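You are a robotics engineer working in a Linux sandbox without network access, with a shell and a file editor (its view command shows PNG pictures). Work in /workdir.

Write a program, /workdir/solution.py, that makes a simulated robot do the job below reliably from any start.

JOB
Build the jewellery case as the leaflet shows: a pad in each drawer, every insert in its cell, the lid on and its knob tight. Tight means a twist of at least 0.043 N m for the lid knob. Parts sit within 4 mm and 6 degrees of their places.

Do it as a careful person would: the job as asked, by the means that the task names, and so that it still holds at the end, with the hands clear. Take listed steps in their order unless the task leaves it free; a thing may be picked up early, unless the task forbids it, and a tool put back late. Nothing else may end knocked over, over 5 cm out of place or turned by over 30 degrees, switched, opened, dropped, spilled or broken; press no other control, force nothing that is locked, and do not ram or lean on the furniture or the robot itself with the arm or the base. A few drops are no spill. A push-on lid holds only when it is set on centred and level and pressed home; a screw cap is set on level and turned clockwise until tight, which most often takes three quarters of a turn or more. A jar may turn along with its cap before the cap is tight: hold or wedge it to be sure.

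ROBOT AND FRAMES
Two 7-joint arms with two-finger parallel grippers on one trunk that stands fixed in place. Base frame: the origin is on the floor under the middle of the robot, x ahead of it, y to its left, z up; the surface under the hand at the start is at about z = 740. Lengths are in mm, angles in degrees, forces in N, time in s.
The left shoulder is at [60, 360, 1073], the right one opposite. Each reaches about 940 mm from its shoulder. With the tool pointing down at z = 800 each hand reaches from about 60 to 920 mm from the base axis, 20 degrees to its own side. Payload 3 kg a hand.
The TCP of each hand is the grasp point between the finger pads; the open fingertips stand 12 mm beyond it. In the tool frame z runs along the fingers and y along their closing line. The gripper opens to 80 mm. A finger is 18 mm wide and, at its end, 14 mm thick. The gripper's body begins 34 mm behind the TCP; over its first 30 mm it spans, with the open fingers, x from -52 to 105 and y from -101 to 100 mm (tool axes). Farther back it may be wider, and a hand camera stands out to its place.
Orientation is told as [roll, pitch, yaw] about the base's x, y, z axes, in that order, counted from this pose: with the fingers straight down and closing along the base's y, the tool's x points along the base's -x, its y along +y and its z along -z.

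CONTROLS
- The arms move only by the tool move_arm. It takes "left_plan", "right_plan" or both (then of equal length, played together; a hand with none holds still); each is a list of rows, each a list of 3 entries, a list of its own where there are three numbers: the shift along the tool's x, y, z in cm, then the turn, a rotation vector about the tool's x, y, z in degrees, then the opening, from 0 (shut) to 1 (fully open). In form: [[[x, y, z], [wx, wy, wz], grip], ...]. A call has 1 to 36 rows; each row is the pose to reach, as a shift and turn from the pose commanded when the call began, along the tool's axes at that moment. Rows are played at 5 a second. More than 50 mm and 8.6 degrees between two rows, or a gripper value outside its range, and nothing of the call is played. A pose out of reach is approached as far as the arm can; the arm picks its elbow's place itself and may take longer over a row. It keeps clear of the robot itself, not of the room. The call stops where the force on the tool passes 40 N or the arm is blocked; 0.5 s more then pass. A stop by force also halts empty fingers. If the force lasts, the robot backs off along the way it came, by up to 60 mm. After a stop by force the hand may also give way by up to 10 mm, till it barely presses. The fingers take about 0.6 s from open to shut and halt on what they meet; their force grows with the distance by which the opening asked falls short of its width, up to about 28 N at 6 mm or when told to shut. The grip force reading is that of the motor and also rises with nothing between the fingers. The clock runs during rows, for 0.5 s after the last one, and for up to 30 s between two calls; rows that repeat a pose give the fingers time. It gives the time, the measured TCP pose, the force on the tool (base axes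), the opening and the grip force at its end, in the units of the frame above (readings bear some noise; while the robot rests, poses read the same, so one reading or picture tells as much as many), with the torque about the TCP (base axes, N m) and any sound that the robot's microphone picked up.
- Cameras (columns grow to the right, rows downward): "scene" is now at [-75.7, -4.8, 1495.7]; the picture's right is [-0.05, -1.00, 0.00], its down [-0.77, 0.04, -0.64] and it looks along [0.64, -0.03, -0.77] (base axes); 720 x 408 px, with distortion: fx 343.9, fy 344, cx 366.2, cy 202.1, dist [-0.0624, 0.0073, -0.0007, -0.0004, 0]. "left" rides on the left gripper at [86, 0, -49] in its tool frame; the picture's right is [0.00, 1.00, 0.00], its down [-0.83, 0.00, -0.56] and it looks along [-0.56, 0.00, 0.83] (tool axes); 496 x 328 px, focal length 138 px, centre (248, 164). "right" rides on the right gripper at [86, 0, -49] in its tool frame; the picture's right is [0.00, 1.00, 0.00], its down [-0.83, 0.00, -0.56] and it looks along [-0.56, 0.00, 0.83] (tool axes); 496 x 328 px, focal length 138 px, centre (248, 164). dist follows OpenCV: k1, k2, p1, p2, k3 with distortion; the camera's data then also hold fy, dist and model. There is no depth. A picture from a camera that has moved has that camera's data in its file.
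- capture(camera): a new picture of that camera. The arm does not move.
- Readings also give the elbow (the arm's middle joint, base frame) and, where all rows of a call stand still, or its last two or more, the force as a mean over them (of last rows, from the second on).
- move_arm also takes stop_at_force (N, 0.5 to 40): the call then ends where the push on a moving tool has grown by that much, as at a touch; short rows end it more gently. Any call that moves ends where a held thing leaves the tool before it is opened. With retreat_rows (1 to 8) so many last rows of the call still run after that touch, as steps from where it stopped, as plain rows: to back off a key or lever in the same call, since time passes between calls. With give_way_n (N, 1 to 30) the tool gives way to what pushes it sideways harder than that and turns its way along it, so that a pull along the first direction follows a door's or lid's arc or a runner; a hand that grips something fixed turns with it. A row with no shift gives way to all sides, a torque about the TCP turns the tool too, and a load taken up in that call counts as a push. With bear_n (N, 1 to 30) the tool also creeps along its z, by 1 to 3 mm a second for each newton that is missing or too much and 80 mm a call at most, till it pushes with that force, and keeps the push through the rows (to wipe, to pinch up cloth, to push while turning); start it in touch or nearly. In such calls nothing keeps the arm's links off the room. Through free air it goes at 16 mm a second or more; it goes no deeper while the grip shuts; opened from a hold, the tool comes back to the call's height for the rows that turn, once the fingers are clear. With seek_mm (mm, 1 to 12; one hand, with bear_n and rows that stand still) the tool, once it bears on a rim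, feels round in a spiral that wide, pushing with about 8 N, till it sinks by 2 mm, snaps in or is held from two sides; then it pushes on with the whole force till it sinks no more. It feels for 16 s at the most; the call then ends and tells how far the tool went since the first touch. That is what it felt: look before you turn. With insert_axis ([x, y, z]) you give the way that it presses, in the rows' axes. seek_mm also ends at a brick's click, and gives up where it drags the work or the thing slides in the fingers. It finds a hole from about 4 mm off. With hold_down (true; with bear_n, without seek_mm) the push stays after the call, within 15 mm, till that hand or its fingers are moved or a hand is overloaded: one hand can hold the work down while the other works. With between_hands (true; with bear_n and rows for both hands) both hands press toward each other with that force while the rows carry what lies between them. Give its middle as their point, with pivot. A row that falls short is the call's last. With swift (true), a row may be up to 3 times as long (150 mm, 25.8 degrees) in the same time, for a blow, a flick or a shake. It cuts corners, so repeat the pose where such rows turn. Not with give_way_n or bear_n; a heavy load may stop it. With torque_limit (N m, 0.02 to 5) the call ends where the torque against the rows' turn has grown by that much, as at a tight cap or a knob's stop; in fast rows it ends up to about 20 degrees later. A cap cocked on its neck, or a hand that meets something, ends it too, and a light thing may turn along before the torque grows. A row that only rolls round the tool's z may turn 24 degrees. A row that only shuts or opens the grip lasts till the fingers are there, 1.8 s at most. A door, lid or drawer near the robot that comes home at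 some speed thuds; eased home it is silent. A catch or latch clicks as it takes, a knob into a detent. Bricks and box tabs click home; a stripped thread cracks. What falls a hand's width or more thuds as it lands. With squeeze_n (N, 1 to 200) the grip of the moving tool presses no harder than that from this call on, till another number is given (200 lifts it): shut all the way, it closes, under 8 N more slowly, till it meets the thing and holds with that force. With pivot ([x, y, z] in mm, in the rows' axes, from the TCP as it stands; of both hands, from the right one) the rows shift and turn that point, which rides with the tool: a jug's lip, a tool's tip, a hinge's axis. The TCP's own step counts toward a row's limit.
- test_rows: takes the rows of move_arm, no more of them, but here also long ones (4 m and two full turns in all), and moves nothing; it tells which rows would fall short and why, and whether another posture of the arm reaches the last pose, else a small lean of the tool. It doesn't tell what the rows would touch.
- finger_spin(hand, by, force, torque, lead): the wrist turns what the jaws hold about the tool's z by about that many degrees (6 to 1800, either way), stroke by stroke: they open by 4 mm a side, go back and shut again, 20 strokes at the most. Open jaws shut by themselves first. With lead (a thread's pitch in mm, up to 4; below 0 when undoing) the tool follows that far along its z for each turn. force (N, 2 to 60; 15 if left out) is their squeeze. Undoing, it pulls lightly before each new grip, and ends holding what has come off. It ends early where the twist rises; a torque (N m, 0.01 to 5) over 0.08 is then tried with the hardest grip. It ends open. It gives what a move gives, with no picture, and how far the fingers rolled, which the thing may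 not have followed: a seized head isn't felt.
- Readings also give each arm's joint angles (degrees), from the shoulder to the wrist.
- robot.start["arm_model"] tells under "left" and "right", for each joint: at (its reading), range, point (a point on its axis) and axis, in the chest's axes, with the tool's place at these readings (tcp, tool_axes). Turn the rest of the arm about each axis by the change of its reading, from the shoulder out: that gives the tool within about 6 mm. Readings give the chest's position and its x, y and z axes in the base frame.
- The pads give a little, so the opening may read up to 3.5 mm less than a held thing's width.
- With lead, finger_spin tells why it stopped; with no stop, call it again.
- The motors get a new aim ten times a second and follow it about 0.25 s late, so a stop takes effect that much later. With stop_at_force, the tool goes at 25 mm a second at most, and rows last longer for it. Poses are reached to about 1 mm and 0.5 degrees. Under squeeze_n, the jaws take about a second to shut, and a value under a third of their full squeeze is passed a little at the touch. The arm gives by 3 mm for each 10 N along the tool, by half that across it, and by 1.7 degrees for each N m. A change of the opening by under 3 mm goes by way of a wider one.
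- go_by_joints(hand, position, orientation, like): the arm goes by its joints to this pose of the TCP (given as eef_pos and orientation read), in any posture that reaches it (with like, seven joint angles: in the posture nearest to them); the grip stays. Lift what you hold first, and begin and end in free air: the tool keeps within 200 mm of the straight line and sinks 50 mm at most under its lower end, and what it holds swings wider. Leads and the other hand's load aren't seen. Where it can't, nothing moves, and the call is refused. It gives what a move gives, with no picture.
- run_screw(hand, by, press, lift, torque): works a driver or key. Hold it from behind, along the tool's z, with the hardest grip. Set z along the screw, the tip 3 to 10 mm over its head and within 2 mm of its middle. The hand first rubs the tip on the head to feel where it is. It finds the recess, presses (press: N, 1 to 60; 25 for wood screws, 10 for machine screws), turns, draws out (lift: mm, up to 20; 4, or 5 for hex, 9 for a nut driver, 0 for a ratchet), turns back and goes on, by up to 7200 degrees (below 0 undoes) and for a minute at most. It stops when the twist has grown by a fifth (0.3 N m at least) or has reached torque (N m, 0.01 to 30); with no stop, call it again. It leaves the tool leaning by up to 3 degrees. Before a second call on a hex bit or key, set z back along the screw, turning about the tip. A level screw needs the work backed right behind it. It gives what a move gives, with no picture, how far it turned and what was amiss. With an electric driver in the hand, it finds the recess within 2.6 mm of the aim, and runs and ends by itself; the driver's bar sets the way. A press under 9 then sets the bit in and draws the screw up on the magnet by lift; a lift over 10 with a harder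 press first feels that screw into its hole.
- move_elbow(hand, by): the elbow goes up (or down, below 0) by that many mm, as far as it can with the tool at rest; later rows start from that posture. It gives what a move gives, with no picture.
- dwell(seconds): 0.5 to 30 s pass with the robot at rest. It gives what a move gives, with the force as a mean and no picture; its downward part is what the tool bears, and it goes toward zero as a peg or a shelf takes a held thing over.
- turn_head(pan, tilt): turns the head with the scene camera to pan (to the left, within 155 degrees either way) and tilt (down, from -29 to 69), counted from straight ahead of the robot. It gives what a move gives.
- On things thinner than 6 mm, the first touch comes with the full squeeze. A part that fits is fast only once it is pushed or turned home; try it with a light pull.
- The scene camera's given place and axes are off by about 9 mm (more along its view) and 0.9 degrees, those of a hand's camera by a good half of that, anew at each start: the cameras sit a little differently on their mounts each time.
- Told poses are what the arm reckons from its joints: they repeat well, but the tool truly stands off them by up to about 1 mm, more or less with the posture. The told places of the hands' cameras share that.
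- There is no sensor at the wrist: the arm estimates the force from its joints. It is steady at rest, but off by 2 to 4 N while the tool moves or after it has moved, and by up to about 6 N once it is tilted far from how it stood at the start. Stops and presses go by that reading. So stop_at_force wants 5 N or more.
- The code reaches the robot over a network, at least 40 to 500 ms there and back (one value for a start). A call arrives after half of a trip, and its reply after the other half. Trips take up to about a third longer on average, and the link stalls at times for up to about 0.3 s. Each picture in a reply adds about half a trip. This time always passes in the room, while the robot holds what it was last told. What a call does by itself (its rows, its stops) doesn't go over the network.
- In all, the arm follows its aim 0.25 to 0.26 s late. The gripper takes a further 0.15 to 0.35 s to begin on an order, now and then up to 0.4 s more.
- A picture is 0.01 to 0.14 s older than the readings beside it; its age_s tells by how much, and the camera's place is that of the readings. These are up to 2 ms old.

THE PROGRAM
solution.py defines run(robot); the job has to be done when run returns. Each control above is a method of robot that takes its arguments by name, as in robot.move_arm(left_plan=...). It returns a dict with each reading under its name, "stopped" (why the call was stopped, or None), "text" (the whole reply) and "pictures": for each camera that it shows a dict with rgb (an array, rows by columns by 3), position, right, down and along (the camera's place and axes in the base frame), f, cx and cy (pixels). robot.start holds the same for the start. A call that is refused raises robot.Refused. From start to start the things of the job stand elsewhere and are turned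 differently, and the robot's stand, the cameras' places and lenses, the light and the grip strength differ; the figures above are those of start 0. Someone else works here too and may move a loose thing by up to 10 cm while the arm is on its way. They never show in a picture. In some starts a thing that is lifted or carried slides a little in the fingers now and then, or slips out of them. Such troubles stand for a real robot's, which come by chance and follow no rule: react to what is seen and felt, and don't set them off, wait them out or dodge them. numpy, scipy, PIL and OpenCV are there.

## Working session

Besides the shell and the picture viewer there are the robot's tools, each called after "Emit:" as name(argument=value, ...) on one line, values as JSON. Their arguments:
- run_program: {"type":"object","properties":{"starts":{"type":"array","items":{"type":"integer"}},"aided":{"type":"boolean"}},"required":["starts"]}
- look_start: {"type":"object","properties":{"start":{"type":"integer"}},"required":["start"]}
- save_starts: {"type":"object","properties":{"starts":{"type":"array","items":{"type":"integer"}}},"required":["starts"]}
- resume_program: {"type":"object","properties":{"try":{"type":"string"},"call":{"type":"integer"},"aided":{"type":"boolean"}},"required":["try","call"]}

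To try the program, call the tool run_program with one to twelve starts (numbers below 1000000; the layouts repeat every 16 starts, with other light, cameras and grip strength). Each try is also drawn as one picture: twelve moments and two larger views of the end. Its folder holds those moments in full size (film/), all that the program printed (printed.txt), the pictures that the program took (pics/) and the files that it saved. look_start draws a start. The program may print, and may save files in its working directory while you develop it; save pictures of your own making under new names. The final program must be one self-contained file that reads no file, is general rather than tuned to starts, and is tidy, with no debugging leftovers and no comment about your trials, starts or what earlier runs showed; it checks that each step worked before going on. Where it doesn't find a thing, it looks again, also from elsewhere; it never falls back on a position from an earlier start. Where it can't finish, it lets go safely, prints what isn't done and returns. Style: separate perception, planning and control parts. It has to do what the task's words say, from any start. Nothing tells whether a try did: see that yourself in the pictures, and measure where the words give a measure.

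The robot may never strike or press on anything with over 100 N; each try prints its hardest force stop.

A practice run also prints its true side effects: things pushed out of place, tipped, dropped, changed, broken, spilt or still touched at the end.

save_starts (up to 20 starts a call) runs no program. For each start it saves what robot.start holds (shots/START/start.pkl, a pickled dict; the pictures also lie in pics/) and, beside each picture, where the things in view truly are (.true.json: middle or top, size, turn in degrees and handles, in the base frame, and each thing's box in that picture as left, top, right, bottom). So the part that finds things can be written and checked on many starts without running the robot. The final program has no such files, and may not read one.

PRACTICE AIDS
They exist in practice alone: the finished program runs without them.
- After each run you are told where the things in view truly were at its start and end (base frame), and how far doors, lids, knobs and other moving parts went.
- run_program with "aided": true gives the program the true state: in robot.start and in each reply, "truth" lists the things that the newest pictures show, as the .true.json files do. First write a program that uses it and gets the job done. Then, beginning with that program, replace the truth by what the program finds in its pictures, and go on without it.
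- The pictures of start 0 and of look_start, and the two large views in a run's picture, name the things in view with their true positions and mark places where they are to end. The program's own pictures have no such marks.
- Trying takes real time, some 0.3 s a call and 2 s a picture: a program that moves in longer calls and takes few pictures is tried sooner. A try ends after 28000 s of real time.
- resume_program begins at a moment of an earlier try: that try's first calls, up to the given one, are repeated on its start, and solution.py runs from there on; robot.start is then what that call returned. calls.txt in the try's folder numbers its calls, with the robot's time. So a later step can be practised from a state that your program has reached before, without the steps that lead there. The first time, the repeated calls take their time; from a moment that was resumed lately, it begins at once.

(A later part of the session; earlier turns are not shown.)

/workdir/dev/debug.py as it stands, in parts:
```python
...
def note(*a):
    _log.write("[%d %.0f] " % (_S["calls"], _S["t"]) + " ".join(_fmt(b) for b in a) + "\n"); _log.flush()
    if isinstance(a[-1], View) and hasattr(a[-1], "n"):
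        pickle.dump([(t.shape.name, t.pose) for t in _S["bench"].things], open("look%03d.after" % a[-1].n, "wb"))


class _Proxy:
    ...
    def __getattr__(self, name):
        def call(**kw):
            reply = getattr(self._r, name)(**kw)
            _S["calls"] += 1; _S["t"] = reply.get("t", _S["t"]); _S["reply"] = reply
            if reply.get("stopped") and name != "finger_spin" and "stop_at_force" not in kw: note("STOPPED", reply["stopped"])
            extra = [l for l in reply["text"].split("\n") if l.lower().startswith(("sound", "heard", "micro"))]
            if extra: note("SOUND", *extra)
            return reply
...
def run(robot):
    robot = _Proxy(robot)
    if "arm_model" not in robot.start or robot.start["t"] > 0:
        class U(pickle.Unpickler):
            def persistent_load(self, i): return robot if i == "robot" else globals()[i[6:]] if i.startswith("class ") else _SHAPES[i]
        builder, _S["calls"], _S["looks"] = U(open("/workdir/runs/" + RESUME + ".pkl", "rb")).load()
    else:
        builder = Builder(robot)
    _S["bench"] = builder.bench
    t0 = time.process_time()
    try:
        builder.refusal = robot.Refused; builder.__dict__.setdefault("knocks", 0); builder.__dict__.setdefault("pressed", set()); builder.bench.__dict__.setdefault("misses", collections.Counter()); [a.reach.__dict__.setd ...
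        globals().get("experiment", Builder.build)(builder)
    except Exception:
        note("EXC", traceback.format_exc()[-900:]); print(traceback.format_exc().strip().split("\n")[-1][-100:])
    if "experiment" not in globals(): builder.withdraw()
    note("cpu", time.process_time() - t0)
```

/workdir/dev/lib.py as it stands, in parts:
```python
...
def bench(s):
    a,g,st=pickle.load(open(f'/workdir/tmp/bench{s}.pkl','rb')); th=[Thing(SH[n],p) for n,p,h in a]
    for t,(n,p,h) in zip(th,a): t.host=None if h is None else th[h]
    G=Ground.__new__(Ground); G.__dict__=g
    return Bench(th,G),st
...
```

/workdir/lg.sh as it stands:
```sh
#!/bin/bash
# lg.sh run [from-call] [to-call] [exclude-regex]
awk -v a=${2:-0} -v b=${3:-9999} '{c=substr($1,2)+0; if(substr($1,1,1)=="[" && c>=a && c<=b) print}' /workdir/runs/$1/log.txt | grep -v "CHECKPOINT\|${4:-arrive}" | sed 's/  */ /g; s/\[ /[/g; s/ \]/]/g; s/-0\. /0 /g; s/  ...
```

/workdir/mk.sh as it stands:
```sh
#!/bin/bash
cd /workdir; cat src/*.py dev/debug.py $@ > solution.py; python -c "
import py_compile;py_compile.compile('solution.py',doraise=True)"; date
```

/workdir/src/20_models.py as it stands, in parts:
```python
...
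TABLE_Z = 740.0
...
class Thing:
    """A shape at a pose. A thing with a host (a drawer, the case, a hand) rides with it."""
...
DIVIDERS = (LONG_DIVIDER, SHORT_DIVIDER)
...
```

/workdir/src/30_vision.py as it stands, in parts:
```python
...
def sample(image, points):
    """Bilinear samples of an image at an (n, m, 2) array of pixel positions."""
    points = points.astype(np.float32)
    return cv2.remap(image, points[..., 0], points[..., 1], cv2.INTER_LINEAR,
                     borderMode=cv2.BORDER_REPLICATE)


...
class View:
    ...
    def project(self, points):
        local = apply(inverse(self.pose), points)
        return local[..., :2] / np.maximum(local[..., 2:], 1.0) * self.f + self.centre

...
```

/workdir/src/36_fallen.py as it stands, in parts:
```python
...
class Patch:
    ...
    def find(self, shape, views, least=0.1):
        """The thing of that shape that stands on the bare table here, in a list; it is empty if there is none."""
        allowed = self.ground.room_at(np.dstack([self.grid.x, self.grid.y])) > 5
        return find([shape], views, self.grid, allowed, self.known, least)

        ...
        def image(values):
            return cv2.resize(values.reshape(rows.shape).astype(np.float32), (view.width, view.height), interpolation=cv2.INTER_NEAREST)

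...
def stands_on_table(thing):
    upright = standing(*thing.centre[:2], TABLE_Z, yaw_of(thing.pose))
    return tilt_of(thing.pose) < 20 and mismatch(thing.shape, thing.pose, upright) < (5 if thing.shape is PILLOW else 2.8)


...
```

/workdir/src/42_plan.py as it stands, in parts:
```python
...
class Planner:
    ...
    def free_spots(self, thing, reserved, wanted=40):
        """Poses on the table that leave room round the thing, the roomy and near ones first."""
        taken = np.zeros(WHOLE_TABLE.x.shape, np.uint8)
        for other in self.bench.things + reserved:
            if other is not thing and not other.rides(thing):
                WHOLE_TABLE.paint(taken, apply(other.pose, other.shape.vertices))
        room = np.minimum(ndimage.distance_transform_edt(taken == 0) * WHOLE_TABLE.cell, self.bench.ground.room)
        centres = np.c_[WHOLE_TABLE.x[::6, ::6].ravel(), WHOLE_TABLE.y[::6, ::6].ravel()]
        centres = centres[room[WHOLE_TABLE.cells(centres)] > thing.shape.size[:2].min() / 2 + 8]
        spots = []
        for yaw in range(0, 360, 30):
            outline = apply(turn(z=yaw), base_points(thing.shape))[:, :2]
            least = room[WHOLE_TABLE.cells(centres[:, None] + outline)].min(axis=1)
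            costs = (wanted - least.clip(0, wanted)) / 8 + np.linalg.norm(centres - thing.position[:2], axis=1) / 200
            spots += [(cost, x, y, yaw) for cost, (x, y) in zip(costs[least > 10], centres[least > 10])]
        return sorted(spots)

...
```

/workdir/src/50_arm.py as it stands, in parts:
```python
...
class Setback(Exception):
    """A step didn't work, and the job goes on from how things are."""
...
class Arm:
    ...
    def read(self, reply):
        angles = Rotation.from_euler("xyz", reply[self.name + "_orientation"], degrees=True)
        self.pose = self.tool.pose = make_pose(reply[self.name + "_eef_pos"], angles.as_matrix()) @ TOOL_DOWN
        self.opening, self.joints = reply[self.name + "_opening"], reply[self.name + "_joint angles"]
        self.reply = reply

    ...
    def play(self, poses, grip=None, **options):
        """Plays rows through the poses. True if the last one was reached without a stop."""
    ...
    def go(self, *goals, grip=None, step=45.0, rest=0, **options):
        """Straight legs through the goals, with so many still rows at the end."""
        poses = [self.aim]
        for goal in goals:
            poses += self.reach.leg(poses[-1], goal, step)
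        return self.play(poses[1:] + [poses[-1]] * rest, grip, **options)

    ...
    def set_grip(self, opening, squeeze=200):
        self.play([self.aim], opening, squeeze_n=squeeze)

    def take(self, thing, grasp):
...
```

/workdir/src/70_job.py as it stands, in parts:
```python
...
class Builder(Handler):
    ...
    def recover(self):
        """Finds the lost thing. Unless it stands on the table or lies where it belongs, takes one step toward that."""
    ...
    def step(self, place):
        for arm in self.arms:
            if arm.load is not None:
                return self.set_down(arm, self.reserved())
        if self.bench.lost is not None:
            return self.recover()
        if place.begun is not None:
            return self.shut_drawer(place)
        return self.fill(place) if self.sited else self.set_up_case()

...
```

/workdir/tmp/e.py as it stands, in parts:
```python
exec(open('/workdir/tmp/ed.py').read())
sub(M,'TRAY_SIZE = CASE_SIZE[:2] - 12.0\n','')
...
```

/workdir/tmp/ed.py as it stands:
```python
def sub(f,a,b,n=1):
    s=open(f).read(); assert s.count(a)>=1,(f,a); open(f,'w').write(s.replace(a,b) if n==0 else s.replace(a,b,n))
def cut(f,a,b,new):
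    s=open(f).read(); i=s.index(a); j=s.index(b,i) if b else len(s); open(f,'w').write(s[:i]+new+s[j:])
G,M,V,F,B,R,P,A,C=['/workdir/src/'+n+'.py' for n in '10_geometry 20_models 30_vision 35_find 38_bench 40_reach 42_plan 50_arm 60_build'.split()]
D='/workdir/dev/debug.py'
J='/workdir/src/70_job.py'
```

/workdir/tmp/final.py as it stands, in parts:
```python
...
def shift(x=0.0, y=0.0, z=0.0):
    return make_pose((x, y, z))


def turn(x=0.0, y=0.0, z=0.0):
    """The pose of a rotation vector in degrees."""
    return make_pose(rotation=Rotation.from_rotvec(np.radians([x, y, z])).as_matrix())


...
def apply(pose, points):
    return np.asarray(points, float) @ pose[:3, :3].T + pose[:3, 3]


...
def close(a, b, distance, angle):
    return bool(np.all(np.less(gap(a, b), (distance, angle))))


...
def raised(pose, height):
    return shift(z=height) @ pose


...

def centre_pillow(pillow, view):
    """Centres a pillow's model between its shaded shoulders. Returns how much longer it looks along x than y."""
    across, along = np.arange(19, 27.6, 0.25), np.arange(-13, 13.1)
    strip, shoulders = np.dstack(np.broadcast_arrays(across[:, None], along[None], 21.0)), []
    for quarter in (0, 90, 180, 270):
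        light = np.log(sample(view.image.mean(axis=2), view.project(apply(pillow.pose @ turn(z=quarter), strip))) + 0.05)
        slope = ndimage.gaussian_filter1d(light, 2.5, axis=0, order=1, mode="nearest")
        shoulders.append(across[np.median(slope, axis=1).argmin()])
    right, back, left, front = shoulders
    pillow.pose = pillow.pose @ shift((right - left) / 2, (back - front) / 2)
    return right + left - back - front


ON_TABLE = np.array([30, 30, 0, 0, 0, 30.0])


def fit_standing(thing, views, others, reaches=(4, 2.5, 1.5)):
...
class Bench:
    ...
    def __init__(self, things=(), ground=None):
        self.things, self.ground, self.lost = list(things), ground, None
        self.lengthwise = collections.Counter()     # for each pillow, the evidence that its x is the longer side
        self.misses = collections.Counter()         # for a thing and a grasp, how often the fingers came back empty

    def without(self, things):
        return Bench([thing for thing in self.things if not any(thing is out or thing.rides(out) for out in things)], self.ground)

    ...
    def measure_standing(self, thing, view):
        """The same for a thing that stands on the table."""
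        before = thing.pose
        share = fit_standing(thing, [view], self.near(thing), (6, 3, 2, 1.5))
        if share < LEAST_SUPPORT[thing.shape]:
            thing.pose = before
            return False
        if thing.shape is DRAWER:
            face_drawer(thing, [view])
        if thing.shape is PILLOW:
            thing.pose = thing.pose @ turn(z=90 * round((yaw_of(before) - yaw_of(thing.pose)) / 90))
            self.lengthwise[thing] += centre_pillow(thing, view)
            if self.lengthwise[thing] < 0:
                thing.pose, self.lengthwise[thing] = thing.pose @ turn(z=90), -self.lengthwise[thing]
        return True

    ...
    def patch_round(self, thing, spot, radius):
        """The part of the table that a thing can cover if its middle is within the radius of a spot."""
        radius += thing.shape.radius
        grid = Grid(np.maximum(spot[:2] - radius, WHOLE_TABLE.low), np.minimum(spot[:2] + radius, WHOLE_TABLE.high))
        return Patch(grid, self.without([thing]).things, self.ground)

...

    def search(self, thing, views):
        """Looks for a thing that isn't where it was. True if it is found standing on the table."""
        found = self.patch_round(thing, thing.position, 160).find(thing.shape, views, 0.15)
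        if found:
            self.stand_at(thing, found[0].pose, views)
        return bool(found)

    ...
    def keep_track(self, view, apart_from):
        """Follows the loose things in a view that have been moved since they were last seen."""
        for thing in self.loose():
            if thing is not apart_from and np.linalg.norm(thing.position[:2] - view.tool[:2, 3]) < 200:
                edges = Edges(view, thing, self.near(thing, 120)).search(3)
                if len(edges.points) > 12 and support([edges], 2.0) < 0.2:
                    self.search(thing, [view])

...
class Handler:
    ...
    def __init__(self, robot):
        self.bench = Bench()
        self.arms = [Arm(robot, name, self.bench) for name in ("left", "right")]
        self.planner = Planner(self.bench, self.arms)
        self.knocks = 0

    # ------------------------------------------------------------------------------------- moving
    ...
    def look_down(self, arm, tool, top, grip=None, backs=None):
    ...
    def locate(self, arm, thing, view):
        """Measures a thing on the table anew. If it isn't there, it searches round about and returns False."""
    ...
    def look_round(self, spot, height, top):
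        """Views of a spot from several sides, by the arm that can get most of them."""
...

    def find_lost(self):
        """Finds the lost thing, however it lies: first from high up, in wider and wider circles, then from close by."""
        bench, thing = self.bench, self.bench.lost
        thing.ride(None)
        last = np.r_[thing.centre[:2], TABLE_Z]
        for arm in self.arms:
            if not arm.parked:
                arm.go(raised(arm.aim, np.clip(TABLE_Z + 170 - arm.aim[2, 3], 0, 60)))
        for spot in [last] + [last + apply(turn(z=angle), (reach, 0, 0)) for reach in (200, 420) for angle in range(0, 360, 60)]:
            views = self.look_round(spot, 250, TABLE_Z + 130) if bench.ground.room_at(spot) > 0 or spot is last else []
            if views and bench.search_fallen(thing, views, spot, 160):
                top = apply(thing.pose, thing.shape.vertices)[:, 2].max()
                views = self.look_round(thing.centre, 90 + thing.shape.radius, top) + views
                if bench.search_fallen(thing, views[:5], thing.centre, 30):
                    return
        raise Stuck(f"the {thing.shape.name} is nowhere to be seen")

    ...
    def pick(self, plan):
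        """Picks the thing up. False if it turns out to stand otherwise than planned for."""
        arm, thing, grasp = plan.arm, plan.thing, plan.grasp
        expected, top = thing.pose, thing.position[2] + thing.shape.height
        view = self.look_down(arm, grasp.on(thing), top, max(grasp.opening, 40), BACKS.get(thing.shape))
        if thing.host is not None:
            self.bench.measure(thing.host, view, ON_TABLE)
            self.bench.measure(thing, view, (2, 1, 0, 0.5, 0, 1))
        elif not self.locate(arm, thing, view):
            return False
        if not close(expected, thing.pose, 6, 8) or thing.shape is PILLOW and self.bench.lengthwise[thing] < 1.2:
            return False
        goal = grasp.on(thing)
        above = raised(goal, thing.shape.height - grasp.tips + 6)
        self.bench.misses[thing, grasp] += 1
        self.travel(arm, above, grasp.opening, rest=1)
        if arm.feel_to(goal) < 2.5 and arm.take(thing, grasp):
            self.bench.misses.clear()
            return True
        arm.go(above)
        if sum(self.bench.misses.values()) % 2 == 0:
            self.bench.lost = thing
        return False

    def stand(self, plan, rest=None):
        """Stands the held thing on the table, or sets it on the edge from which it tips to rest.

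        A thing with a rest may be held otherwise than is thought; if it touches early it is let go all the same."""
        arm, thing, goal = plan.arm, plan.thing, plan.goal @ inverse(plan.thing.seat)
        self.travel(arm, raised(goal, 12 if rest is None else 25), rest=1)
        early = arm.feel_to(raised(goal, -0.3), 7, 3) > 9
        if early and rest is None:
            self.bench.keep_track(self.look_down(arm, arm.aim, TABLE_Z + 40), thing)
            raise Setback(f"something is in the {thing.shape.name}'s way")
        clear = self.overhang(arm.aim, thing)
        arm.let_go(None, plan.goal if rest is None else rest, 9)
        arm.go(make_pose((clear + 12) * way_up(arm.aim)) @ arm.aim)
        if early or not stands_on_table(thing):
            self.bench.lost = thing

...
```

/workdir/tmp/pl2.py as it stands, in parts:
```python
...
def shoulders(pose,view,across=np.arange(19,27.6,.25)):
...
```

```bash
cd /workdir && cp -r src src_030 && cat > tmp/e31.py <<'EOF'
exec(open('/workdir/tmp/ed.py').read())
cut(F,'def centre_pillow(','ON_TABLE =','''def centre_pillow(pillow, view):
    """Centres a pillow's model between its shaded shoulders. Returns how much longer it looks along x than y."""
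    across, along = np.arange(12, 34.1, 0.25), np.arange(-11, 11.1)
    strip, falls = np.dstack(np.broadcast_arrays(across[:, None], along[None], 21.0)), []
    for quarter in (0, 90, 180, 270):
        pixels = view.project(apply(pillow.pose @ turn(z=quarter), strip))
        light = np.log(sample(view.image.mean(axis=2), pixels) + 0.05)
        slope = ndimage.gaussian_filter1d(light, 2.5, axis=0, order=1, mode="nearest")
        falls.append(np.sqrt(np.median(-slope, axis=1).clip(0)))
    widths, middles = np.add.outer(across, across), np.subtract.outer(across, across) / 2
    x, y = (np.argmax(np.add.outer(falls[k], falls[k + 2]) * (widths > 42.5) * (widths < 49)) for k in (0, 1))
    pillow.pose = pillow.pose @ shift(middles.flat[x], middles.flat[y])
    return widths.flat[x] - widths.flat[y]


''')
sub(B,'self.lengthwise[thing] += centre_pillow(thing, view)','self.lengthwise[thing] += np.clip(centre_pillow(thing, view), -3, 3)')
sub(B,'''how often the fingers came back empty
''','''how often the fingers came back empty
        self.doubts = collections.Counter()         # for a thing, how often it wasn't where it was taken to be
        self.blocked = collections.deque(maxlen=3)  # where things that were being set down met something unseen
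''')
sub(B,'''    def search(self, thing, views):
        """Looks for a thing that isn't where it was. True if it is found standing on the table."""
        found = self.patch_round(thing, thing.position, 160).find(thing.shape, views, 0.15)
''','''    def doubt(self, thing):
        """Notes that a thing wasn't where it was taken to be. Every second time it counts as lost."""
        self.doubts[thing] += 1
        if self.doubts[thing] % 2 == 0:
            self.lost = thing

    def search(self, thing, views):
        """Looks for a thing that isn't where it was. True if it is found standing on the table; a divider won't be."""
        found = [] if thing.shape in DIVIDERS else self.patch_round(thing, thing.position, 160).find(thing.shape, views, 0.15)
''')
sub(C,'''        elif not self.locate(arm, thing, view):
            return False
        if not close(expected''','''        elif not self.locate(arm, thing, view):
            self.bench.doubt(thing)
            return False
        if not close(expected''')
sub(C,'''            self.bench.misses.clear()
            return True''','''            self.bench.misses.clear()
            self.bench.doubts[thing] = 0
            return True''')
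sub(C,'''        if sum(self.bench.misses.values()) % 2 == 0:
            self.bench.lost = thing
''','''        self.bench.doubt(thing)
''')
sub(C,'''        if early and rest is None:
            self.bench.keep_track(self.look_down(arm, arm.aim, TABLE_Z + 40), thing)
            raise Setback(f"something is in the {thing.shape.name}'s way")
''','''        if early:
            self.bench.blocked.append(Thing(thing.shape, plan.goal))
        if early and rest is None:
            self.obstacle = plan.goal[:3, 3]
            arm.go(raised(arm.aim, 12))
            raise Setback(f"something is in the {thing.shape.name}'s way")
''')
sub(C,'if early or not stands_on_table(thing):','if early or thing.shape in DIVIDERS or not stands_on_table(thing):')
sub(C,'        self.knocks = 0\n','        self.knocks, self.obstacle = 0, None\n')
sub(C,'''    def find_lost(self):''','''    def find_obstacle(self):
        """Looks round the spot where something was in the way, for things that have been moved there."""
        spot, self.obstacle = self.obstacle, None
        for view in self.look_round(spot, 250, TABLE_Z + 130):
            self.bench.keep_track(view, self.bench.lost)

    def find_lost(self):''')
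sub(J,'''        if self.bench.lost is not None:
            return self.recover()
''','''        if self.obstacle is not None:
            return self.find_obstacle()
        if self.bench.lost is not None:
            return self.recover()
''')
sub(P,'for other in self.bench.things + reserved:','for other in [*self.bench.things, *self.bench.blocked, *reserved]:')
sub(A,'''        self.play([self.aim], opening, squeeze_n=squeeze)
''','''        """Opens or shuts the fingers; again if a stop has halted them."""
        for _ in range(3):
            self.play([self.aim], opening, squeeze_n=squeeze)
            if not self.reply["stopped"]:
                break
''')
sub(D,'''builder.__dict__.setdefault("knocks", 0);''','''builder.__dict__.setdefault("knocks", 0); builder.__dict__.setdefault("obstacle", None); builder.bench.__dict__.setdefault("doubts", collections.Counter()); builder.bench.__dict__.setdefault("blocked", collections.deque(maxlen=3));''')
sub(D,'''            extra = [l''','''            if "passed its limit" in reply["text"]: note("LIMIT", name, [k for k in kw], reply.get("stopped"), [reply[a + "_wrist_force"] for a in ("left", "right")], [reply[a + "_joint angles"] for a in ("left", "right")], [reply[a + "_eef_pos"] for a in ("left", "right")], [reply[a + "_elbow"] for a in ("left", "right")])
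            extra = [l''')
EOF
python tmp/e31.py && grep -n "STOPPED" runs/030_start8[68]/log.txt | cut -c1-250; grep -n -i "force\|limit" runs/030_start88/calls.txt | grep -v stop_at_force | head; head -5 runs/030_start88/calls.txt | cut -c1-300; ls runs/030_start88 | grep -v "look\|state"
```

```text
runs/030_start88/log.txt:268:[315 658] STOPPED stopped in row 15 (right hand): the held thing left the tool; the commanded pose is now the measured one
runs/030_start88/log.txt:425:[487 1015] STOPPED stopped in row 1 (right hand): the force on the tool passed its limit at 40 N (the readings are from after the stop); the commanded pose is now the measured one
1 3.4 s move_arm
2 6.1 s move_arm
3 9.8 s move_arm
4 9.9 s capture
5 13.7 s move_arm
calls.txt
film
film.png
log.txt
pics
printed.txt
solution.py
```

```bash
cd /workdir && W=200 ./lg.sh 030_start88 470 520 "xx"; cat runs/030_start88/printed.txt | tail -5; ls runs/030_start88/film
```

```text
471 JOINTS right (-48,7,83,152,-16,27,-129)
471 standing case 0.98 [-0.04 0.09 0 0 0 0.3] v83
473 JOINTS right (-13,41,30,98,-27,47,-78)
473 standing lid 1.00 [0.4 1.69 0 0 0 -0.22] v84
475 feel [-0.19 -0.08 -14.] [-0.5 -0.1 -14.1] [-0.3 0.6 -1.] False
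476 grip lid 3.40 5 40.60
478 JOINTS right (-27,20,56,143,-36,30,-119)
478 measure lid 0.38 [0.07 0 -0.61 0 -0.38 0.11] v85
478 measure case 0.80 [-0.62 -0.03 0 0 0 0.16] v85
479 arrive [0.75 0.81 0.68]
480 arrive [0.89 0.83 0.48]
481 arrive [0.37 0.46 0.38]
482 arrive [0.45 0.38 0.48]
483 arrive [0.45 0.33 0.48]
484 feel [0 0 -19.73] [-0.3 0 -17.] [-0.2 0.2 2.5] True
484 short -0.27
485 feel [0 0 -6.] [-0.5 -0.1 -0.2] [-0.6 2. 2.] True
487 STOPPED stopped in row 1 (right hand): the force on the tool passed its limit at 40 N (the readings are from after the stop); the commanded pose is now the measured one
490 feel [0. 0 -18.93] [0.1 -0.6 -16.2] [-1.2 0.8 -0.6] True
490 excess lid -0.27
491 fill the knob None
491 aside knob (2.52,right,[460. -535.])
493 JOINTS right (-64,5,41,153,-11,22,-103)
493 standing knob 1.00 [0.58 0.14 0 0 0 0.] v86
495 feel [0.84 0.04 -22.88] [1.1 0 -22.7] [0.3 -1. -0.3] False
496 grip knob 22.90 23.20 41.20
498 feel [-0.19 -0.36 -12.2] [0.2 -0.2 -12.] [-1.4 1.1 -0.8] False
500 fill the knob (1.00,right,[460. -535. 740.])
502 JOINTS right (-7,14,40,134,-16,35,15)
502 measure lid 0.76 [0.19 0.35 0.54 0 0 -0.1] v87
504 JOINTS right (-39,9,9,145,-4,25,63)
504 standing knob 0.85 [-0.66 -0.43 0 0 0 0.] v88
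506 feel [0.54 0.12 -22.9] [0.5 0.5 -22.8] [-1.2 0.8 0.5] False
507 grip knob 22.70 23.20 40.70
510 JOINTS right (-16,13,47,144,-20,28,19)
510 measure lid 0.92 [0.04 0.07 0 0 0 0.04] v89
511 arrive [0.25 0.13 0.26]
512 feel [0 0 -22.59] [-0.1 -0.1 -20.] [0.5 -0.2 0.4] True
512 short -0.41
514 feel [0. 0 0.21] [0. 0 0.] [0.4 -0.6 -0.4] False
515 spin [438.4 -103.4 832.2] None (stops so far: 3, the hardest at 40 N,fingers rolled: 360.0,strokes: 4)
517 spin [438.2 -103.1 832.8] None (stops so far: 3, the hardest at 40 N,fingers rolled: 360.0,strokes: 4)
519 spin [437.4 -102.4 831.8] None (stops so far: 3, the hardest at 40 N,fingers rolled: 360.0,strokes: 4)
00_0s.png
01_45s.png
02_100s.png
03_145s.png
04_209s.png
05_298s.png
06_370s.png
07_515s.png
08_716s.png
09_941s.png
10_1046s.png
11_1228s.png
```

```bash
cd /workdir && cat > dev/e8.py <<'EOF'

RESUME = "030_start84/state298"
EOF
./mk.sh dev/e8.py && python fin.py tmp/final.py
```

```text
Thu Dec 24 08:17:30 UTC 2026
used once: [] attrs never read: set()
undefined: set()
2716 lines; longer than 120: 93 130: 37 140: 11
```

Emit:
resume_program(try="030_start84", call=298)

```text
start 84: the program ran to its end; ended at 1363 s after 295 calls; force stops 0; side effects: none; picture: runs/031_start84/film.png
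truly, at the start (base frame, mm): jewellery case middle [707.0, -215.0, 774.0], turned -1.0 degrees; small drawer middle [507.0, -24.0, 755.0], turned -89.0 degrees; drawer pad middle [759.0, -15.0, 748.0], turned -172.0 degrees; small drawer middle [651.0, -87.0, 755.0], turned -91.0 degrees; drawer pad middle [635.0, 77.0, 748.0], turned 172.0 degrees; small drawer middle [478.0, 251.0, 755.0], turned -104.0 degrees; drawer pad middle [818.0, 169.0, 748.0], turned -9.0 degrees; long divider middle [633.0, 336.0, 759.0], turned 2.0 degrees; short divider middle [634.0, 304.0, 759.0], turned 2.0 degrees; short divider middle [635.0, 272.0, 759.0], turned 2.0 degrees; ring roll middle [697.0, -606.0, 748.0], turned -133.0 degrees; ring roll middle [693.0, -382.0, 748.0], turned 30.0 degrees; ring roll middle [567.0, -187.0, 748.0], turned 1.0 degrees; watch pillow middle [466.0, -255.0, 753.0], turned -138.0 degrees; stud pad middle [598.0, -404.0, 748.0], turned 49.0 degrees; watch pillow middle [524.0, -132.0, 753.0], turned 89.0 degrees
truly, at the end (base frame, mm): jewellery case middle [499.0, 80.0, 774.0], turned 87.0 degrees; small drawer middle [503.0, 24.0, 759.0], turned 87.0 degrees; small drawer middle [506.0, 79.0, 759.0], turned 87.0 degrees; small drawer middle [509.0, 135.0, 759.0], turned 87.0 degrees; long divider middle [499.0, 80.0, 793.0], turned -93.0 degrees; short divider middle [498.0, 53.0, 793.0], turned -3.0 degrees; short divider middle [501.0, 107.0, 793.0], turned 177.0 degrees; ring roll middle [522.0, 26.0, 787.0], turned -94.0 degrees; ring roll middle [538.0, 26.0, 787.0], turned 87.0 degrees; ring roll middle [507.0, 27.0, 787.0], turned 87.0 degrees; watch pillow middle [477.0, 134.0, 792.0], turned -93.0 degrees; stud pad middle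 [524.0, 78.0, 787.0], turned 86.0 degrees; watch pillow middle [474.0, 80.0, 792.0], turned 87.0 degrees; stud pad middle [528.0, 131.0, 787.0], turned 87.0 degrees; window lid middle [499.0, 79.0, 809.0], turned -93.0 degrees; lid knob middle [499.0, 79.0, 824.0], turned 58.0 degrees
```

```bash
cd /workdir && ./mk.sh
```

```text
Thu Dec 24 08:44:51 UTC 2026
```

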